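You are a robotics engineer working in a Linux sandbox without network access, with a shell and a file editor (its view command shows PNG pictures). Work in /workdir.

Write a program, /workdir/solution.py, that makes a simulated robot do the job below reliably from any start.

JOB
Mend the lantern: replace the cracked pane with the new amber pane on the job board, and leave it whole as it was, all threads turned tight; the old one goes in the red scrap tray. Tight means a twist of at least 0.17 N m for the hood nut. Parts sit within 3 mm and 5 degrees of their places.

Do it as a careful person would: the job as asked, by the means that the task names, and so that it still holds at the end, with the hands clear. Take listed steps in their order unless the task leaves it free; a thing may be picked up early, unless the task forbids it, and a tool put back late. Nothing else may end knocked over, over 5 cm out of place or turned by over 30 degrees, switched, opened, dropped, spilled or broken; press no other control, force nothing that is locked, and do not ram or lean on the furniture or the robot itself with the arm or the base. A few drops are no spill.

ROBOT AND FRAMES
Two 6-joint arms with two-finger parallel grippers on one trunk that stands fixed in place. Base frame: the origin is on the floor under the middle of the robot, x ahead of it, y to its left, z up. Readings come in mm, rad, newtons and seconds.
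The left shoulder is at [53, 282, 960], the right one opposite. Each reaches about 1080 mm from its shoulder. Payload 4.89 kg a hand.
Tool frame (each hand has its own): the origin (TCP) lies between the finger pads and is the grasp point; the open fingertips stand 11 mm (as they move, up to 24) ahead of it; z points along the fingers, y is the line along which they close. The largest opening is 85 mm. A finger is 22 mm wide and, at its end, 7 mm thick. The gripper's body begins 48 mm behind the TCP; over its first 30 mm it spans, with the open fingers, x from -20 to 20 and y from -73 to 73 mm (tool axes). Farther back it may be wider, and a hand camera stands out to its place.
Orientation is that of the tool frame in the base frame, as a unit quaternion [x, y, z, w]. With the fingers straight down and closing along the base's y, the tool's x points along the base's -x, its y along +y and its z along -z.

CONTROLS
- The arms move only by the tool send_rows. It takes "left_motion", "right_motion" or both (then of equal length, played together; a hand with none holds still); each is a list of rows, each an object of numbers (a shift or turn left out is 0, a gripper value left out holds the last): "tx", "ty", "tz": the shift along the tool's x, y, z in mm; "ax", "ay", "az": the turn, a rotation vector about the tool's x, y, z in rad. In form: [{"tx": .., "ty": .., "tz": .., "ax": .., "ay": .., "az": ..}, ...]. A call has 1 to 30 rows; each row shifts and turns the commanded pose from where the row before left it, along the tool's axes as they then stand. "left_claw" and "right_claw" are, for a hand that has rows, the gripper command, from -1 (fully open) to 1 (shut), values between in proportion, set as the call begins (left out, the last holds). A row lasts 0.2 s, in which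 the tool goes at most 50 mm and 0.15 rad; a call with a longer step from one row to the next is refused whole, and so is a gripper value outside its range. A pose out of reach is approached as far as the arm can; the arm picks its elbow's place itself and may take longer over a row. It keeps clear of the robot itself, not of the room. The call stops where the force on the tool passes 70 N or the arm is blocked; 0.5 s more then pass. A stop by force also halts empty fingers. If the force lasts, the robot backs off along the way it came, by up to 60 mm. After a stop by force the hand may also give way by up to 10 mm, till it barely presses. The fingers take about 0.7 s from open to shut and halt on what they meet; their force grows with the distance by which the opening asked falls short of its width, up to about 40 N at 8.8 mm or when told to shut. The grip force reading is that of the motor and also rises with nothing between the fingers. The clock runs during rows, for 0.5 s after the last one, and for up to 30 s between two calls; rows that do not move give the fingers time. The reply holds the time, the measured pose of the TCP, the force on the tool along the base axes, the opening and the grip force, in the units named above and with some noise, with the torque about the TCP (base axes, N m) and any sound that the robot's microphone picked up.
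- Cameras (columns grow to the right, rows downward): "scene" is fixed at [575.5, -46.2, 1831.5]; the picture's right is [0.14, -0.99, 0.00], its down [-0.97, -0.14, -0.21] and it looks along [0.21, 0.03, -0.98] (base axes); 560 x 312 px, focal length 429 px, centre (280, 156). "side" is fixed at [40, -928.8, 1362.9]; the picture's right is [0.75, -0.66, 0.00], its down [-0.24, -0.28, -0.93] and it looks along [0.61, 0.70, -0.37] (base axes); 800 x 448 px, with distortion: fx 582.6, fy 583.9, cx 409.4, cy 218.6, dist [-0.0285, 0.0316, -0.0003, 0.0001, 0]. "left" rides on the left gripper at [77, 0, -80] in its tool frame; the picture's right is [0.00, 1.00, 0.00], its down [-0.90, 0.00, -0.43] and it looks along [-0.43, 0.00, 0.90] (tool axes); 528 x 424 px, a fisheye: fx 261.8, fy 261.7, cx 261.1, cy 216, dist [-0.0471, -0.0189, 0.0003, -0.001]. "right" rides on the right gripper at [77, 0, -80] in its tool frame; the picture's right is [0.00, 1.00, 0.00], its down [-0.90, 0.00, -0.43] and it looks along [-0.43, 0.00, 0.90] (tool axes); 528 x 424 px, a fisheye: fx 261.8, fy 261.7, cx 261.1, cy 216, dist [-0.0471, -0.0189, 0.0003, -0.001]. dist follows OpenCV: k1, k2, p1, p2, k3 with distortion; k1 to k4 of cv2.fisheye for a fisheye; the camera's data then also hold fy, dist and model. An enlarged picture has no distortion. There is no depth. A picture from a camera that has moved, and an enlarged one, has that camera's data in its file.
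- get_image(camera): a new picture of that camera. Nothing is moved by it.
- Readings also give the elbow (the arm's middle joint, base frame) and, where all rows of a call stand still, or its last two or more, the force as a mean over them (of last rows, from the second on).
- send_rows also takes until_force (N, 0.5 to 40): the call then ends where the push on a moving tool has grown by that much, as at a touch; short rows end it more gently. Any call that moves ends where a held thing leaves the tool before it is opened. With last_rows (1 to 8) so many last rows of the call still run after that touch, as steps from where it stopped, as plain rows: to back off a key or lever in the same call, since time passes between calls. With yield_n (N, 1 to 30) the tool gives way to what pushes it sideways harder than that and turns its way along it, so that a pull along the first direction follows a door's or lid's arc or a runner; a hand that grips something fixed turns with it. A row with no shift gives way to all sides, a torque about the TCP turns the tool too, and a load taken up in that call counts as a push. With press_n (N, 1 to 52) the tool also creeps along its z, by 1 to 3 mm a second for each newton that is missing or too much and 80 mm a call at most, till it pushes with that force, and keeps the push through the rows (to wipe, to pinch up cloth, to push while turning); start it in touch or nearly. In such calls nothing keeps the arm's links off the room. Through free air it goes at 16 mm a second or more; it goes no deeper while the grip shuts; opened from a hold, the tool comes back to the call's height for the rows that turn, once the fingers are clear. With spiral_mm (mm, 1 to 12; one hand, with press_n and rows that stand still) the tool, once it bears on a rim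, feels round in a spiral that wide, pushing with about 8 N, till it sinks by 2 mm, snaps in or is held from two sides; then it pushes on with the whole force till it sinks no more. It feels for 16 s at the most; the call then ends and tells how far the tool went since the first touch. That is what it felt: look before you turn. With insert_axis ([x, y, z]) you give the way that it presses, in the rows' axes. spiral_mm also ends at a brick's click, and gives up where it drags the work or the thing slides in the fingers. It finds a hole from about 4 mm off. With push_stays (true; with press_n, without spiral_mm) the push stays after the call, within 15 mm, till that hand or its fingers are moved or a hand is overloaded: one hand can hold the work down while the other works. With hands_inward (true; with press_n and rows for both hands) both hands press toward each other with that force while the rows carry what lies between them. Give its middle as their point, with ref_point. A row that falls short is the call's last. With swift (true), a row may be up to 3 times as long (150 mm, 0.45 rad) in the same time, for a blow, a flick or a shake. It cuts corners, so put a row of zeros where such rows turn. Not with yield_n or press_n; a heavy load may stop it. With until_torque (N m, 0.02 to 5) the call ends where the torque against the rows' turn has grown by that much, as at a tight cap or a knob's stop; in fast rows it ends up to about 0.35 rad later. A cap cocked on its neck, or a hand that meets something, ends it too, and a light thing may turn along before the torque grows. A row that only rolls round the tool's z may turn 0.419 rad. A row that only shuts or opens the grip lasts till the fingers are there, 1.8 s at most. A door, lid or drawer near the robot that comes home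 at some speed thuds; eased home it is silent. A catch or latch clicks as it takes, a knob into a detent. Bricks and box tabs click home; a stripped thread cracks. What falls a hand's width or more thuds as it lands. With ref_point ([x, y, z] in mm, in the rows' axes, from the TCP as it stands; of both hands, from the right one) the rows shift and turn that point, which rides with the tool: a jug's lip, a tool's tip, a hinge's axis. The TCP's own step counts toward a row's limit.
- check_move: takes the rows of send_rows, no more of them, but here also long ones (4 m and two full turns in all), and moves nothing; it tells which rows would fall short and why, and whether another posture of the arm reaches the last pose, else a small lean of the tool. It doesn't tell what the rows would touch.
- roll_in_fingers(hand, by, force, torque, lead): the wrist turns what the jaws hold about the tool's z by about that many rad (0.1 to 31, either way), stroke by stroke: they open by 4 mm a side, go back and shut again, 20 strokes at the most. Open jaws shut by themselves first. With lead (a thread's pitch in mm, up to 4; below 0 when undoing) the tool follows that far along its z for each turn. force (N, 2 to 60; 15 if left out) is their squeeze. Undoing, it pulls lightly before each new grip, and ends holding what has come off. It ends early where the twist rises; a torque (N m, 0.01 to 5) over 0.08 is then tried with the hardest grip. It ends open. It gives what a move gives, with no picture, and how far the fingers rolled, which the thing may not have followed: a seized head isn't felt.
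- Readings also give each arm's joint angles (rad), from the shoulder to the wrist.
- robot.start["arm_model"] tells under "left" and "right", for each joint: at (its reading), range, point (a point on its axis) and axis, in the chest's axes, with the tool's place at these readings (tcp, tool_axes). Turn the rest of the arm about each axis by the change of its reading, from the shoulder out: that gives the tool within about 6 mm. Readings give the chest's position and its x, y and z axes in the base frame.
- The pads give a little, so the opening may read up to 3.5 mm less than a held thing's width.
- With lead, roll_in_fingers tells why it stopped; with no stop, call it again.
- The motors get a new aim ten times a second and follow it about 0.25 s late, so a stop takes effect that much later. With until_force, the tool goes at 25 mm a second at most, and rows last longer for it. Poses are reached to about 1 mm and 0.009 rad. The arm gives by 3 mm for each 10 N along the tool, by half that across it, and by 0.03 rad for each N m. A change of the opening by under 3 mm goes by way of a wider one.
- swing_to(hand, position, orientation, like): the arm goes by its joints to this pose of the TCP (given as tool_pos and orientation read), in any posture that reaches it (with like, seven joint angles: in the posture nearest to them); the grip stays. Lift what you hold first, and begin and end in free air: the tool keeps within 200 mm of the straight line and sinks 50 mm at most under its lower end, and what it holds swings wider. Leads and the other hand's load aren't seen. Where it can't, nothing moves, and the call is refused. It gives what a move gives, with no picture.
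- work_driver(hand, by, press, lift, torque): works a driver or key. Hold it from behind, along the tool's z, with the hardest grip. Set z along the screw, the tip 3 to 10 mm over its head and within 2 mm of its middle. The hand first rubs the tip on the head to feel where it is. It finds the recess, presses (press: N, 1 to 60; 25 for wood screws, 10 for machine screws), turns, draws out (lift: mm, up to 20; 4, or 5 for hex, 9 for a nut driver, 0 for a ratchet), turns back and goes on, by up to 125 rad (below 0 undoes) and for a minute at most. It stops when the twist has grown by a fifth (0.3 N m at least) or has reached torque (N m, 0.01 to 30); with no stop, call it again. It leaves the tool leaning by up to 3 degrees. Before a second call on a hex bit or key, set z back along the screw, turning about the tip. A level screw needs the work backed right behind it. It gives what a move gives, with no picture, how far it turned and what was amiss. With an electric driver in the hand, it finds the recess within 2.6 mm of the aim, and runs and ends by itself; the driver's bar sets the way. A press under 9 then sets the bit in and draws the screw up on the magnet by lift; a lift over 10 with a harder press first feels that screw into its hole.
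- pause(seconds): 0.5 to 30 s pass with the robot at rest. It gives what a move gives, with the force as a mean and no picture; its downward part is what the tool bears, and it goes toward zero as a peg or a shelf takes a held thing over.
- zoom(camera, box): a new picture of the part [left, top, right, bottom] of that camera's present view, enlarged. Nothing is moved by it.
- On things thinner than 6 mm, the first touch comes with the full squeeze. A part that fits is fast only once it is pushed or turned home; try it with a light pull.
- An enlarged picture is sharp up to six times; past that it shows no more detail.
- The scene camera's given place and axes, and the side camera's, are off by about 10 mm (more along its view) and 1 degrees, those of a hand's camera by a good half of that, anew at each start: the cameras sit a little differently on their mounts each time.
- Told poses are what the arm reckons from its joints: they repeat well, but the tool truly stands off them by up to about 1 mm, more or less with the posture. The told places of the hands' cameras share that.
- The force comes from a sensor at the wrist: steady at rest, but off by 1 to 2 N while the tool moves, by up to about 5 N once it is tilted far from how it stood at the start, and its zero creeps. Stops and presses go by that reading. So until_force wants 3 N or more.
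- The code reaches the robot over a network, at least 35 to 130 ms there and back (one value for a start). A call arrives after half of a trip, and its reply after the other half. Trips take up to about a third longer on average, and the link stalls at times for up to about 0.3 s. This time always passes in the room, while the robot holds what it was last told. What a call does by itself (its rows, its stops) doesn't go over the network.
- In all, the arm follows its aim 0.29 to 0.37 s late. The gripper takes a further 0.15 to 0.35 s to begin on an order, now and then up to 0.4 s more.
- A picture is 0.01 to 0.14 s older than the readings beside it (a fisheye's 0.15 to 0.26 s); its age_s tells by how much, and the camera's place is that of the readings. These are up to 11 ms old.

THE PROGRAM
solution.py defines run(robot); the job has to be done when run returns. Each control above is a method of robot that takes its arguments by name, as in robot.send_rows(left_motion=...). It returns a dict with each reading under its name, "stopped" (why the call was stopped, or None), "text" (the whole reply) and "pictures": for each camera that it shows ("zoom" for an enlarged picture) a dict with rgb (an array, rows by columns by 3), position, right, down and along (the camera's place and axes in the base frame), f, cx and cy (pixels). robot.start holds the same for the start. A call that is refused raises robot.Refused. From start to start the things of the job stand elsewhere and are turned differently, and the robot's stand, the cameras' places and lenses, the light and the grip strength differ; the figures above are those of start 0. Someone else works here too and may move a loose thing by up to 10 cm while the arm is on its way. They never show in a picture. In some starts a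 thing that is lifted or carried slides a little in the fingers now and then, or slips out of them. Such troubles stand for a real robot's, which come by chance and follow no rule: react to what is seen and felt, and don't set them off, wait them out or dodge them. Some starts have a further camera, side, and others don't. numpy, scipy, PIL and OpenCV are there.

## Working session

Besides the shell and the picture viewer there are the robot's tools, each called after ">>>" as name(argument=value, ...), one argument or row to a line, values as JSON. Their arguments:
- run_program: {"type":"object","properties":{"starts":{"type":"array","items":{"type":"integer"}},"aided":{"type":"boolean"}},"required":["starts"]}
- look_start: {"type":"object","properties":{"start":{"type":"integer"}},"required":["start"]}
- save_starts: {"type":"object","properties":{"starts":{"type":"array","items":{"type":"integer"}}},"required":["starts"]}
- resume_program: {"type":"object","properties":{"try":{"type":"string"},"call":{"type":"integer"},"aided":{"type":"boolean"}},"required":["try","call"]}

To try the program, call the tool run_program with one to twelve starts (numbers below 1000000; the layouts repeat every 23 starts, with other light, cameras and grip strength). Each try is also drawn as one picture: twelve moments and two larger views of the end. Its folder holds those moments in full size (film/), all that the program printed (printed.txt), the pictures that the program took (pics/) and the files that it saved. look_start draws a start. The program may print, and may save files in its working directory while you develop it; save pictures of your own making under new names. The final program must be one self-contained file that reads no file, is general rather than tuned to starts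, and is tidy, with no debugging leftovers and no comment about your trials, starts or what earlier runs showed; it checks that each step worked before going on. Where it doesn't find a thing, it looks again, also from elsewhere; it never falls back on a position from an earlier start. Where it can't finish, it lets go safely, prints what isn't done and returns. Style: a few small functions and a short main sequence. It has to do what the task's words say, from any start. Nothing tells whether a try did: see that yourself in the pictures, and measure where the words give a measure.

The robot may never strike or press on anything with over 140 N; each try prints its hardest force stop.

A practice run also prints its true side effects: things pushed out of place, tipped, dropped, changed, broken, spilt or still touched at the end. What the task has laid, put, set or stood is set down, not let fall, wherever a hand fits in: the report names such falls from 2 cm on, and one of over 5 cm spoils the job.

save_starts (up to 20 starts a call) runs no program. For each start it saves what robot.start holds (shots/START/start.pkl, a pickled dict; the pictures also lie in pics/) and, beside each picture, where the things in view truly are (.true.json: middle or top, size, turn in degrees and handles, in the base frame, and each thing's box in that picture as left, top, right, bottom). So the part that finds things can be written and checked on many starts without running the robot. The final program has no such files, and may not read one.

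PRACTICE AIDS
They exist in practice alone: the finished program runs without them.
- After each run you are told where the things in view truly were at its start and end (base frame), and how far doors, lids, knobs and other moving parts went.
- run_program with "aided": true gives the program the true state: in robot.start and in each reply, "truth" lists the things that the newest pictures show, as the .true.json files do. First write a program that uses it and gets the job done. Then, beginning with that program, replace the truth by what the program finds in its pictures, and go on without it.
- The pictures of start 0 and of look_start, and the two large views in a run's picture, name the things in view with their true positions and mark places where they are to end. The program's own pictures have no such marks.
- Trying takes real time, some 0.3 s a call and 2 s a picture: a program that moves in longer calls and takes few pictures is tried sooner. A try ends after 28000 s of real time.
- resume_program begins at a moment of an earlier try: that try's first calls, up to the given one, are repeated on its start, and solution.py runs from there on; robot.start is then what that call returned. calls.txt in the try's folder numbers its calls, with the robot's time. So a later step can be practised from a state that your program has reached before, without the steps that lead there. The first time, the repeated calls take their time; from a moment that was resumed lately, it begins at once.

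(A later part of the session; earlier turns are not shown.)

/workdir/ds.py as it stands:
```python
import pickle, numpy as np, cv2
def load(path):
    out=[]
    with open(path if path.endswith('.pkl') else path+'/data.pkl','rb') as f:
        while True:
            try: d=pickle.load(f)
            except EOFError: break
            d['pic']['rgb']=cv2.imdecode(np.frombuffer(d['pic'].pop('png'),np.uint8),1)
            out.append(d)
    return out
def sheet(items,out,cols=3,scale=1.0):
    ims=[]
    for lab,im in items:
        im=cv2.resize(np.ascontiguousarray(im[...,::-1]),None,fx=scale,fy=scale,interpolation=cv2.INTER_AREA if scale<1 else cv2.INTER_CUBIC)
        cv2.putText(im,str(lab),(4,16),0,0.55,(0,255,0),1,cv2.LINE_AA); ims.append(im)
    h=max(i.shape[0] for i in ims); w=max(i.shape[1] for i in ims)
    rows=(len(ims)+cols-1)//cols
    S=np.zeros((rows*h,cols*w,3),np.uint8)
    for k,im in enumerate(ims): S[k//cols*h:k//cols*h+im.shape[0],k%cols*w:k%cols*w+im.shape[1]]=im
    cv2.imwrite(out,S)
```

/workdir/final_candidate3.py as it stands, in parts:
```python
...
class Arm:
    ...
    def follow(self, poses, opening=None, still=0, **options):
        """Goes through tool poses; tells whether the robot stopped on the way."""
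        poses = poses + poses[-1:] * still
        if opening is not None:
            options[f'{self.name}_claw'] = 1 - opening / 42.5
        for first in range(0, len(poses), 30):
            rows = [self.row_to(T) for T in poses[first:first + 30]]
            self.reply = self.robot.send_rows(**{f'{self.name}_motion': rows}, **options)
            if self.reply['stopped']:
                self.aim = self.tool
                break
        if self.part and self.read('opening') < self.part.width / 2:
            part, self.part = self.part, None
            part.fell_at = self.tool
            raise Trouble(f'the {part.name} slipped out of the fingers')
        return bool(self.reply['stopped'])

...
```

>>> run_program(
  starts=[152,153,154,155,156,157,158,159,160,161,162,163],
)

```text
start 152: the program ran to its end; ended at 892 s after 384 calls; force stops 0; side effects: none; picture: runs/043_start152/film.png
truly, at the start (base frame, mm): amber pane middle [865.0, 200.0, 812.0], turned -90.0 degrees; amber pane middle [825.0, -50.0, 828.0], turned 0.0 degrees; amber pane middle [825.0, 50.0, 828.0], turned 0.0 degrees; brass keeper middle [825.0, 0.0, 892.0], turned -90.0 degrees; lantern hood middle [825.0, 0.0, 923.0], turned -90.0 degrees; hood nut middle [775.0, 50.0, 908.0], turned -90.0 degrees; hood nut middle [875.0, -50.0, 908.0], turned -90.0 degrees; cracked pane middle [775.0, 0.0, 828.0], turned -90.0 degrees; red scrap tray top [845.0, -290.0, 759.0], turned -90.0 degrees
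truly, at the end (base frame, mm): amber pane middle [775.0, 0.0, 828.0], turned -90.0 degrees; amber pane middle [824.0, -50.0, 828.0], turned 0.0 degrees; amber pane middle [875.0, 0.0, 828.0], turned -90.0 degrees; amber pane middle [824.0, 50.0, 828.0], turned 0.0 degrees; brass keeper middle [824.0, -1.0, 892.0], turned -90.0 degrees; lantern hood middle [824.0, -1.0, 923.0], turned -90.0 degrees; hood nut middle [775.0, 50.0, 908.0], turned -65.0 degrees; hood nut middle [874.0, -51.0, 908.0], turned -4.0 degrees; cracked pane middle [845.0, -314.0, 761.0], turned 179.0 degrees; red scrap tray top [845.0, -290.0, 759.0], turned -90.0 degrees; scrap tray middle [845.0, -290.0, 770.0], turned -90.0 degrees
The near nut is tight at 0.28 N m.
The far nut is tight at 0.27 N m.
The lantern is mended.

start 153: the program ran to its end; ended at 893 s after 390 calls; force stops 0; side effects: none; picture: runs/043_start153/film.png
truly, at the start (base frame, mm): amber pane middle [865.0, 150.0, 812.0], turned -90.0 degrees; amber pane middle [825.0, -100.0, 828.0], turned 0.0 degrees; amber pane middle [875.0, -50.0, 828.0], turned -90.0 degrees; amber pane middle [825.0, 0.0, 828.0], turned 0.0 degrees; brass keeper middle [825.0, -50.0, 892.0], turned -90.0 degrees; lantern hood middle [825.0, -50.0, 923.0], turned -90.0 degrees; hood nut middle [775.0, 0.0, 908.0], turned -90.0 degrees; hood nut middle [875.0, -100.0, 908.0], turned -90.0 degrees; cracked pane middle [775.0, -50.0, 828.0], turned -90.0 degrees; red scrap tray top [845.0, -340.0, 759.0], turned -90.0 degrees; scrap tray middle [845.0, -340.0, 770.0], turned -90.0 degrees
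truly, at the end (base frame, mm): amber pane middle [774.0, -50.0, 828.0], turned -90.0 degrees; amber pane middle [823.0, -100.0, 828.0], turned 0.0 degrees; amber pane middle [874.0, -50.0, 828.0], turned -90.0 degrees; amber pane middle [824.0, 0.0, 828.0], turned 0.0 degrees; brass keeper middle [824.0, -50.0, 892.0], turned -91.0 degrees; lantern hood middle [824.0, -51.0, 923.0], turned -90.0 degrees; hood nut middle [774.0, 0.0, 908.0], turned -60.0 degrees; hood nut middle [873.0, -100.0, 908.0], turned 2.0 degrees; cracked pane middle [846.0, -364.0, 761.0], turned 180.0 degrees; red scrap tray top [845.0, -340.0, 759.0], turned -90.0 degrees; scrap tray middle [845.0, -340.0, 770.0], turned -90.0 degrees
The near nut is tight at 0.27 N m.
The far nut is tight at 0.27 N m.
The lantern is mended.

start 154: the program ran to its end; ended at 915 s after 402 calls; force stops 0; side effects: none; picture: runs/043_start154/film.png
truly, at the start (base frame, mm): amber pane middle [865.0, 250.0, 812.0], turned -90.0 degrees; amber pane middle [825.0, 0.0, 828.0], turned 0.0 degrees; amber pane middle [825.0, 100.0, 828.0], turned 0.0 degrees; brass keeper middle [825.0, 50.0, 892.0], turned -90.0 degrees; lantern hood middle [825.0, 50.0, 923.0], turned -90.0 degrees; hood nut middle [775.0, 100.0, 908.0], turned -90.0 degrees; hood nut middle [875.0, 0.0, 908.0], turned -90.0 degrees; cracked pane middle [775.0, 50.0, 828.0], turned -90.0 degrees; red scrap tray top [845.0, -240.0, 759.0], turned -90.0 degrees
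truly, at the end (base frame, mm): amber pane middle [775.0, 48.0, 828.0], turned -90.0 degrees; amber pane middle [825.0, -2.0, 828.0], turned -1.0 degrees; amber pane middle [875.0, 48.0, 828.0], turned -90.0 degrees; amber pane middle [825.0, 98.0, 828.0], turned 0.0 degrees; brass keeper middle [825.0, 48.0, 892.0], turned -90.0 degrees; lantern hood middle [826.0, 48.0, 923.0], turned -90.0 degrees; hood nut middle [775.0, 98.0, 908.0], turned -63.0 degrees; hood nut middle [875.0, -3.0, 908.0], turned -116.0 degrees; cracked pane middle [847.0, -264.0, 761.0], turned -180.0 degrees; red scrap tray top [845.0, -240.0, 759.0], turned -90.0 degrees; scrap tray middle [845.0, -240.0, 770.0], turned -90.0 degrees
The near nut is tight at 0.29 N m.
The far nut is tight at 0.25 N m.
The lantern is mended.

start 155: the program ran to its end; ended at 864 s after 390 calls; force stops 0; side effects: none; picture: runs/043_start155/film.png
truly, at the start (base frame, mm): amber pane middle [865.0, 300.0, 812.0], turned -90.0 degrees; amber pane middle [825.0, 50.0, 828.0], turned 0.0 degrees; amber pane middle [825.0, 150.0, 828.0], turned 0.0 degrees; brass keeper middle [825.0, 100.0, 892.0], turned -90.0 degrees; lantern hood middle [825.0, 100.0, 923.0], turned -90.0 degrees; hood nut middle [775.0, 150.0, 908.0], turned -90.0 degrees; hood nut middle [875.0, 50.0, 908.0], turned -90.0 degrees; cracked pane middle [775.0, 100.0, 828.0], turned -90.0 degrees; red scrap tray top [845.0, -190.0, 759.0], turned -90.0 degrees; scrap tray middle [845.0, -190.0, 770.0], turned -90.0 degrees
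truly, at the end (base frame, mm): amber pane middle [775.0, 99.0, 828.0], turned -90.0 degrees; amber pane middle [825.0, 50.0, 828.0], turned 0.0 degrees; amber pane middle [875.0, 100.0, 828.0], turned -90.0 degrees; amber pane middle [825.0, 150.0, 828.0], turned 0.0 degrees; brass keeper middle [826.0, 99.0, 892.0], turned -90.0 degrees; lantern hood middle [825.0, 99.0, 923.0], turned -90.0 degrees; hood nut middle [776.0, 150.0, 908.0], turned -56.0 degrees; hood nut middle [875.0, 49.0, 908.0], turned 12.0 degrees; cracked pane middle [847.0, -166.0, 761.0], turned 179.0 degrees; red scrap tray top [845.0, -190.0, 759.0], turned -90.0 degrees
the hood slipped out of the fingers
The near nut is tight at 0.26 N m.
The far nut is tight at 0.28 N m.
The lantern is mended.

start 156: the program ran to its end; ended at 906 s after 413 calls; force stops 0; side effects: none; picture: runs/043_start156/film.png
truly, at the start (base frame, mm): amber pane middle [865.0, 150.0, 812.0], turned -90.0 degrees; amber pane middle [825.0, -100.0, 828.0], turned 0.0 degrees; amber pane middle [825.0, 0.0, 828.0], turned 0.0 degrees; brass keeper middle [825.0, -50.0, 892.0], turned -90.0 degrees; lantern hood middle [825.0, -50.0, 923.0], turned -90.0 degrees; hood nut middle [775.0, 0.0, 908.0], turned -90.0 degrees; hood nut middle [875.0, -100.0, 908.0], turned -90.0 degrees; cracked pane middle [775.0, -50.0, 828.0], turned -90.0 degrees; red scrap tray top [845.0, -340.0, 759.0], turned -90.0 degrees
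truly, at the end (base frame, mm): amber pane middle [775.0, -52.0, 828.0], turned -90.0 degrees; amber pane middle [825.0, -102.0, 828.0], turned 0.0 degrees; amber pane middle [875.0, -52.0, 828.0], turned -90.0 degrees; amber pane middle [825.0, -2.0, 828.0], turned 0.0 degrees; brass keeper middle [825.0, -51.0, 892.0], turned -90.0 degrees; lantern hood middle [825.0, -52.0, 923.0], turned -91.0 degrees; hood nut middle [775.0, -1.0, 908.0], turned -117.0 degrees; hood nut middle [875.0, -102.0, 908.0], turned 1.0 degrees; cracked pane middle [849.0, -364.0, 761.0], turned -180.0 degrees; red scrap tray top [845.0, -340.0, 759.0], turned -90.0 degrees; scrap tray middle [845.0, -340.0, 770.0], turned -90.0 degrees
the hood slipped out of the fingers
the hood slipped out of the fingers
The near nut is tight at 0.26 N m.
The far nut is tight at 0.26 N m.
The lantern is mended.

start 157: the program ran to its end; ended at 863 s after 396 calls; force stops 0; side effects: none; picture: runs/043_start157/film.png
truly, at the start (base frame, mm): amber pane middle [865.0, 200.0, 812.0], turned -90.0 degrees; amber pane middle [825.0, -50.0, 828.0], turned 0.0 degrees; amber pane middle [825.0, 50.0, 828.0], turned 0.0 degrees; brass keeper middle [825.0, 0.0, 892.0], turned -90.0 degrees; lantern hood middle [825.0, 0.0, 923.0], turned -90.0 degrees; hood nut middle [775.0, 50.0, 908.0], turned -90.0 degrees; hood nut middle [875.0, -50.0, 908.0], turned -90.0 degrees; cracked pane middle [775.0, 0.0, 828.0], turned -90.0 degrees; red scrap tray top [845.0, -290.0, 759.0], turned -90.0 degrees; scrap tray middle [845.0, -290.0, 770.0], turned -90.0 degrees
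truly, at the end (base frame, mm): amber pane middle [776.0, -2.0, 828.0], turned -91.0 degrees; amber pane middle [825.0, -52.0, 828.0], turned -1.0 degrees; amber pane middle [876.0, -2.0, 828.0], turned -91.0 degrees; amber pane middle [826.0, 48.0, 828.0], turned -1.0 degrees; brass keeper middle [826.0, -2.0, 892.0], turned -91.0 degrees; lantern hood middle [826.0, -2.0, 923.0], turned -91.0 degrees; hood nut middle [776.0, 49.0, 908.0], turned -60.0 degrees; hood nut middle [875.0, -52.0, 908.0], turned -7.0 degrees; cracked pane middle [846.0, -315.0, 761.0], turned 180.0 degrees; red scrap tray top [845.0, -291.0, 759.0], turned -90.0 degrees; scrap tray middle [845.0, -291.0, 770.0], turned -90.0 degrees
The near nut is tight at 0.26 N m.
The far nut is tight at 0.23 N m.
The lantern is mended.

start 158: the program ran to its end; ended at 1075 s after 456 calls; force stops 0; side effects: lantern nut0 on the floor; picture: runs/043_start158/film.png
truly, at the start (base frame, mm): amber pane middle [865.0, 300.0, 812.0], turned -90.0 degrees; amber pane middle [825.0, 50.0, 828.0], turned 0.0 degrees; amber pane middle [825.0, 150.0, 828.0], turned 0.0 degrees; brass keeper middle [825.0, 100.0, 892.0], turned -90.0 degrees; lantern hood middle [825.0, 100.0, 923.0], turned -90.0 degrees; hood nut middle [775.0, 150.0, 908.0], turned -90.0 degrees; hood nut middle [875.0, 50.0, 908.0], turned -90.0 degrees; cracked pane middle [775.0, 100.0, 828.0], turned -90.0 degrees; red scrap tray top [845.0, -190.0, 759.0], turned -90.0 degrees; lantern frame middle [824.0, 100.0, 830.0], turned -90.0 degrees
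truly, at the end (base frame, mm): amber pane middle [865.0, 300.0, 812.0], turned -90.0 degrees; amber pane middle [824.0, 51.0, 828.0], turned 0.0 degrees; amber pane middle [824.0, 150.0, 828.0], turned 0.0 degrees; brass keeper middle [824.0, 101.0, 892.0], turned -90.0 degrees; lantern hood middle [824.0, 101.0, 923.0], turned -90.0 degrees; hood nut middle [658.0, 90.0, 7.0], turned 64.0 degrees; hood nut middle [710.0, -30.0, 762.0], turned 93.0 degrees; cracked pane middle [774.0, 100.0, 828.0], turned -90.0 degrees; red scrap tray top [845.0, -190.0, 759.0], turned -90.0 degrees; scrap tray middle [845.0, -190.0, 770.0], turned -90.0 degrees; lantern leaflet middle [1112.0, -202.0, 873.0], turned -82.0 degrees; lantern frame middle [824.0, 100.0, 830.0], turned -90.0 degrees; job board middle [795.0, 100.0, 755.0], turned -90.0 degrees
the near nut slipped out of the fingers
cannot find the near nut
cannot find the near nut
cannot find the near nut
cannot find the near nut
cannot find the near nut
cannot find the near nut
the near nut is no longer where it was
cannot find the near nut
cannot find the near nut
cannot find the near nut
cannot find the near nut
cannot find the near nut
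cannot find the near nut
giving up; not done: park near nut, park hood, park keeper, scrap cracked pane, fit_in new pane, fit_in keeper, fit_in hood, screw_on near nut, screw_on far nut

start 159: the program ran to its end; ended at 879 s after 402 calls; force stops 0; side effects: none; picture: runs/043_start159/film.png
truly, at the start (base frame, mm): amber pane middle [865.0, 200.0, 812.0], turned -90.0 degrees; amber pane middle [825.0, -50.0, 828.0], turned 0.0 degrees; amber pane middle [825.0, 50.0, 828.0], turned 0.0 degrees; brass keeper middle [825.0, 0.0, 892.0], turned -90.0 degrees; lantern hood middle [825.0, 0.0, 923.0], turned -90.0 degrees; hood nut middle [775.0, 50.0, 908.0], turned -90.0 degrees; hood nut middle [875.0, -50.0, 908.0], turned -90.0 degrees; cracked pane middle [775.0, 0.0, 828.0], turned -90.0 degrees; red scrap tray top [845.0, -290.0, 759.0], turned -90.0 degrees; scrap tray middle [845.0, -290.0, 770.0], turned -90.0 degrees
truly, at the end (base frame, mm): amber pane middle [775.0, -1.0, 828.0], turned -90.0 degrees; amber pane middle [825.0, -51.0, 828.0], turned 0.0 degrees; amber pane middle [875.0, -2.0, 828.0], turned -90.0 degrees; amber pane middle [826.0, 49.0, 828.0], turned 0.0 degrees; brass keeper middle [826.0, -1.0, 892.0], turned -90.0 degrees; lantern hood middle [826.0, -2.0, 923.0], turned -91.0 degrees; hood nut middle [776.0, 49.0, 908.0], turned -66.0 degrees; hood nut middle [875.0, -52.0, 908.0], turned 1.0 degrees; cracked pane middle [846.0, -315.0, 761.0], turned 180.0 degrees; red scrap tray top [845.0, -290.0, 759.0], turned -90.0 degrees; scrap tray middle [845.0, -290.0, 770.0], turned -90.0 degrees
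The near nut is tight at 0.25 N m.
The far nut is tight at 0.26 N m.
The lantern is mended.

start 160: the program ran to its end; ended at 928 s after 401 calls; force stops 0; side effects: none; picture: runs/043_start160/film.png
truly, at the start (base frame, mm): amber pane middle [865.0, 200.0, 812.0], turned -90.0 degrees; amber pane middle [825.0, -50.0, 828.0], turned 0.0 degrees; amber pane middle [825.0, 50.0, 828.0], turned 0.0 degrees; brass keeper middle [825.0, 0.0, 892.0], turned -90.0 degrees; lantern hood middle [825.0, 0.0, 923.0], turned -90.0 degrees; hood nut middle [775.0, 50.0, 908.0], turned -90.0 degrees; hood nut middle [875.0, -50.0, 908.0], turned -90.0 degrees; cracked pane middle [775.0, 0.0, 828.0], turned -90.0 degrees; red scrap tray top [845.0, -290.0, 759.0], turned -90.0 degrees; lantern frame middle [824.0, 0.0, 830.0], turned -90.0 degrees
truly, at the end (base frame, mm): amber pane middle [775.0, 0.0, 828.0], turned -90.0 degrees; amber pane middle [825.0, -51.0, 828.0], turned 0.0 degrees; amber pane middle [875.0, -1.0, 828.0], turned -90.0 degrees; amber pane middle [825.0, 49.0, 828.0], turned 0.0 degrees; brass keeper middle [826.0, -1.0, 892.0], turned -90.0 degrees; lantern hood middle [826.0, -1.0, 923.0], turned -90.0 degrees; hood nut middle [775.0, 49.0, 908.0], turned -65.0 degrees; hood nut middle [875.0, -51.0, 908.0], turned 4.0 degrees; cracked pane middle [846.0, -314.0, 761.0], turned -180.0 degrees; red scrap tray top [845.0, -290.0, 759.0], turned -90.0 degrees; scrap tray middle [845.0, -290.0, 770.0], turned -90.0 degrees
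the keeper slipped out of the fingers
The near nut is tight at 0.27 N m.
The far nut is tight at 0.26 N m.
The lantern is mended.

start 161: the program ran to its end; ended at 943 s after 409 calls; force stops 0; side effects: none; picture: runs/043_start161/film.png
truly, at the start (base frame, mm): amber pane middle [865.0, 250.0, 812.0], turned -90.0 degrees; amber pane middle [825.0, 0.0, 828.0], turned 0.0 degrees; amber pane middle [825.0, 100.0, 828.0], turned 0.0 degrees; brass keeper middle [825.0, 50.0, 892.0], turned -90.0 degrees; lantern hood middle [825.0, 50.0, 923.0], turned -90.0 degrees; hood nut middle [775.0, 100.0, 908.0], turned -90.0 degrees; hood nut middle [875.0, 0.0, 908.0], turned -90.0 degrees; cracked pane middle [775.0, 50.0, 828.0], turned -90.0 degrees; red scrap tray top [845.0, -240.0, 759.0], turned -90.0 degrees; scrap tray middle [845.0, -240.0, 770.0], turned -90.0 degrees
truly, at the end (base frame, mm): amber pane middle [775.0, 47.0, 828.0], turned -91.0 degrees; amber pane middle [823.0, -3.0, 828.0], turned -1.0 degrees; amber pane middle [825.0, 97.0, 828.0], turned -1.0 degrees; brass keeper middle [824.0, 47.0, 892.0], turned -91.0 degrees; lantern hood middle [825.0, 48.0, 923.0], turned -91.0 degrees; hood nut middle [775.0, 98.0, 908.0], turned -63.0 degrees; hood nut middle [873.0, -4.0, 908.0], turned -116.0 degrees; cracked pane middle [846.0, -216.0, 761.0], turned 180.0 degrees; red scrap tray top [845.0, -240.0, 759.0], turned -90.0 degrees
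the near nut is no longer where it was
The near nut is tight at 0.28 N m.
The far nut is tight at 0.26 N m.
The lantern is mended.

start 162: the program ran to its end; ended at 859 s after 389 calls; force stops 0; side effects: none; picture: runs/043_start162/film.png
truly, at the start (base frame, mm): amber pane middle [865.0, 200.0, 812.0], turned -90.0 degrees; amber pane middle [825.0, -50.0, 828.0], turned 0.0 degrees; amber pane middle [825.0, 50.0, 828.0], turned 0.0 degrees; brass keeper middle [825.0, 0.0, 892.0], turned -90.0 degrees; lantern hood middle [825.0, 0.0, 923.0], turned -90.0 degrees; hood nut middle [775.0, 50.0, 908.0], turned -90.0 degrees; hood nut middle [875.0, -50.0, 908.0], turned -90.0 degrees; cracked pane middle [775.0, 0.0, 828.0], turned -90.0 degrees; red scrap tray top [845.0, -290.0, 759.0], turned -90.0 degrees
truly, at the end (base frame, mm): amber pane middle [776.0, -1.0, 828.0], turned -90.0 degrees; amber pane middle [826.0, -52.0, 828.0], turned 0.0 degrees; amber pane middle [876.0, -2.0, 828.0], turned -90.0 degrees; amber pane middle [826.0, 48.0, 828.0], turned 0.0 degrees; brass keeper middle [826.0, -2.0, 892.0], turned -90.0 degrees; lantern hood middle [826.0, -2.0, 923.0], turned -90.0 degrees; hood nut middle [776.0, 48.0, 908.0], turned -63.0 degrees; hood nut middle [876.0, -52.0, 908.0], turned 0.0 degrees; cracked pane middle [847.0, -315.0, 761.0], turned -180.0 degrees; red scrap tray top [845.0, -291.0, 759.0], turned -90.0 degrees; scrap tray middle [845.0, -291.0, 770.0], turned -90.0 degrees
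The near nut is tight at 0.26 N m.
The far nut is tight at 0.25 N m.
The lantern is mended.

start 163: the program ran to its end; ended at 1368 s after 527 calls; force stops 0; side effects: none; picture: runs/043_start163/film.png
truly, at the start (base frame, mm): amber pane middle [865.0, 200.0, 812.0], turned -90.0 degrees; amber pane middle [825.0, -50.0, 828.0], turned 0.0 degrees; amber pane middle [825.0, 50.0, 828.0], turned 0.0 degrees; brass keeper middle [825.0, 0.0, 892.0], turned -90.0 degrees; lantern hood middle [825.0, 0.0, 923.0], turned -90.0 degrees; hood nut middle [775.0, 50.0, 908.0], turned -90.0 degrees; hood nut middle [875.0, -50.0, 908.0], turned -90.0 degrees; cracked pane middle [775.0, 0.0, 828.0], turned -90.0 degrees; red scrap tray top [845.0, -290.0, 759.0], turned -90.0 degrees
truly, at the end (base frame, mm): amber pane middle [775.0, -1.0, 828.0], turned -90.0 degrees; amber pane middle [825.0, -50.0, 828.0], turned 0.0 degrees; brass keeper middle [826.0, 0.0, 892.0], turned -90.0 degrees; lantern hood middle [825.0, 0.0, 923.0], turned -90.0 degrees; hood nut middle [775.0, 50.0, 908.0], turned -66.0 degrees; hood nut middle [875.0, -50.0, 908.0], turned 16.0 degrees; cracked pane middle [845.0, -315.0, 761.0], turned 180.0 degrees; red scrap tray top [845.0, -291.0, 759.0], turned -90.0 degrees; scrap tray middle [845.0, -291.0, 770.0], turned -90.0 degrees
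the fingers missed the hood
The near nut is tight at 0.28 N m.
the far nut does not get tight
no hand can get at the far nut
no hand can get at the far nut
no hand can get at the far nut
no hand can get at the far nut
no hand can get at the far nut
The far nut is tight at 0.28 N m.
The lantern is mended.
```

```bash
cd /workdir; cmp solution.py runs/043_start163/solution.py && cp solution.py final_candidate3.py && cp -r src old/src_043; python3 - <<'E'
import cv2,json,glob
from ds import sheet
fs=sorted(glob.glob('runs/043_start163/pics/*.png'))
print([f.split('/')[-1] for f in fs[-34:]])
ims=[]
for f in [f for f in fs[-34:] if 'zoom' in f][-24:]:
    im=cv2.imread(f)[...,::-1]
    s=260/max(im.shape[:2]); ims.append((f.split('/')[-1],cv2.resize(im,None,fx=s,fy=s,interpolation=cv2.INTER_AREA)))
sheet(ims,'v/a.png',6)
E
for r in 040_start145 043_start158; do echo $r; awk '{printf "%s %s %s; ", $1,$2,$4}' runs/$r/calls.txt | sed 's/send_rows/m/g' | cut -c1000-2200; echo; done
```

```text
['396_zoom.png', '400_zoom.png', '410_zoom.png', '411_zoom.png', '469_zoom.png', '471_right.png', '472_zoom.png', '473_zoom.png', '474_zoom.png', '475_zoom.png', '478_right.png', '481_left.png', '482_zoom.png', '484_zoom.png', '486_left.png', '491_zoom.png', '493_zoom.png', '495_left.png', '499_zoom.png', '501_zoom.png', '503_left.png', '508_zoom.png', '510_zoom.png', '512_left.png', '516_zoom.png', '518_zoom.png', '520_left.png', '525_zoom.png', '527_zoom.png', '531_zoom.png', '540_zoom.png', '541_zoom.png', '583_zoom.png', '584_zoom.png']
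040_start145
2 m; 78 180.1 m; 79 183.2 m; 80 186.5 m; 81 187.8 m; 82 188.7 m; 83 191.8 m; 84 195.2 m; 85 196.5 m; 86 197.4 m; 87 200.5 m; 88 203.9 m; 89 205.2 m; 90 206.1 m; 91 209.4 m; 92 212.8 m; 93 214.1 m; 94 215.0 m; 95 218.1 m; 96 221.4 m; 97 222.7 m; 98 223.5 m; 99 226.4 m; 100 229.7 m; 101 231.0 m; 102 231.8 m; 103 234.9 m; 104 238.4 m; 105 239.7 m; 106 241.6 m; 107 243.4 m; 108 246.7 m; 109 255.4 m; 110 257.8 m; 111 259.3 m; 112 262.0 m; 113 262.0 zoom; 114 268.4 m; 115 268.5 zoom; 116 270.1 zoom; 117 272.0 m; 118 272.1 get_image; 119 275.7 m; 120 277.1 m; 121 277.2 zoom; 122 279.6 m; 123 280.9 m; 124 282.5 m; 125 285.4 m; 126 289.7 m; 127 291.0 m; 128 291.9 m; 129 295.7 m; 130 299.8 m; 131 301.1 m; 132 302.1 m; 133 306.0 m; 134 310.3 m; 135 311.5 m; 136 312.4 m; 137 316.3 m; 138 320.6 m; 139 321.9 m; 140 322.7 m; 141 327.0 m; 142 331.1 m; 143 332.4 m; 144 334.2 m; 145 336.5 m; 146 339.4 m; 147 340.9 m; 148 341.8 m; 149 344.8 m; 150 344.9 zoom; 151 349.7 m; 152 349.7 get_image; 153 352.8 m; 154 352.8 get_image; 155 353.0 zoom; 156 360.6 m; 157 360.7 get_image; 158 363.9 m; 159 367.1 m; 160 367.2 get_image; 161 367.4 zoom; 162 371.8 zoom; 163 376.0 zoom; 164 382.1 m; 165 382.1 get_image;

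043_start158
87.0 m; 81 190.3 m; 82 191.7 m; 83 192.7 m; 84 195.8 m; 85 199.4 m; 86 200.7 m; 87 201.7 m; 88 204.8 m; 89 208.4 m; 90 209.7 m; 91 210.7 m; 92 213.9 m; 93 217.3 m; 94 218.7 m; 95 220.5 m; 96 224.8 m; 97 228.1 m; 98 229.5 m; 99 230.4 m; 100 233.6 m; 101 236.9 m; 102 238.3 m; 103 240.2 m; 104 242.2 m; 105 245.6 m; 106 254.4 m; 107 256.7 m; 108 258.7 m; 109 262.0 m; 110 262.1 zoom; 111 268.2 m; 112 268.3 zoom; 113 269.9 zoom; 114 272.8 m; 115 272.9 get_image; 116 276.4 m; 117 277.9 m; 118 278.0 zoom; 119 280.5 m; 120 281.9 m; 121 283.6 m; 122 286.4 m; 123 290.6 m; 124 291.9 m; 125 292.9 m; 126 296.6 m; 127 300.8 m; 128 302.2 m; 129 303.1 m; 130 307.3 m; 131 311.6 m; 132 313.0 m; 133 314.0 m; 134 317.9 m; 135 322.1 m; 136 323.4 m; 137 324.4 m; 138 328.4 m; 139 332.7 m; 140 334.1 m; 141 336.1 m; 142 338.6 m; 143 341.5 m; 144 343.1 m; 145 344.0 m; 146 346.8 m; 147 346.9 zoom; 148 351.7 m; 149 351.9 get_image; 150 352.1 zoom; 151 358.4 m; 152 358.5 get_image; 153 358.8 zoom; 154 362.7 zoom; 155 370.2 m; 156 370.3 get_image; 157 370.6 zoom; 158 376.6 m; 159 376.7 get_image; 160 377.0 zoom; 161 385.6 m; 162 388.4 m; 163 388.5 get_image; 164 391.5 m; 165 394.3 m; 166 394.4 get_image; 167 394.
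```

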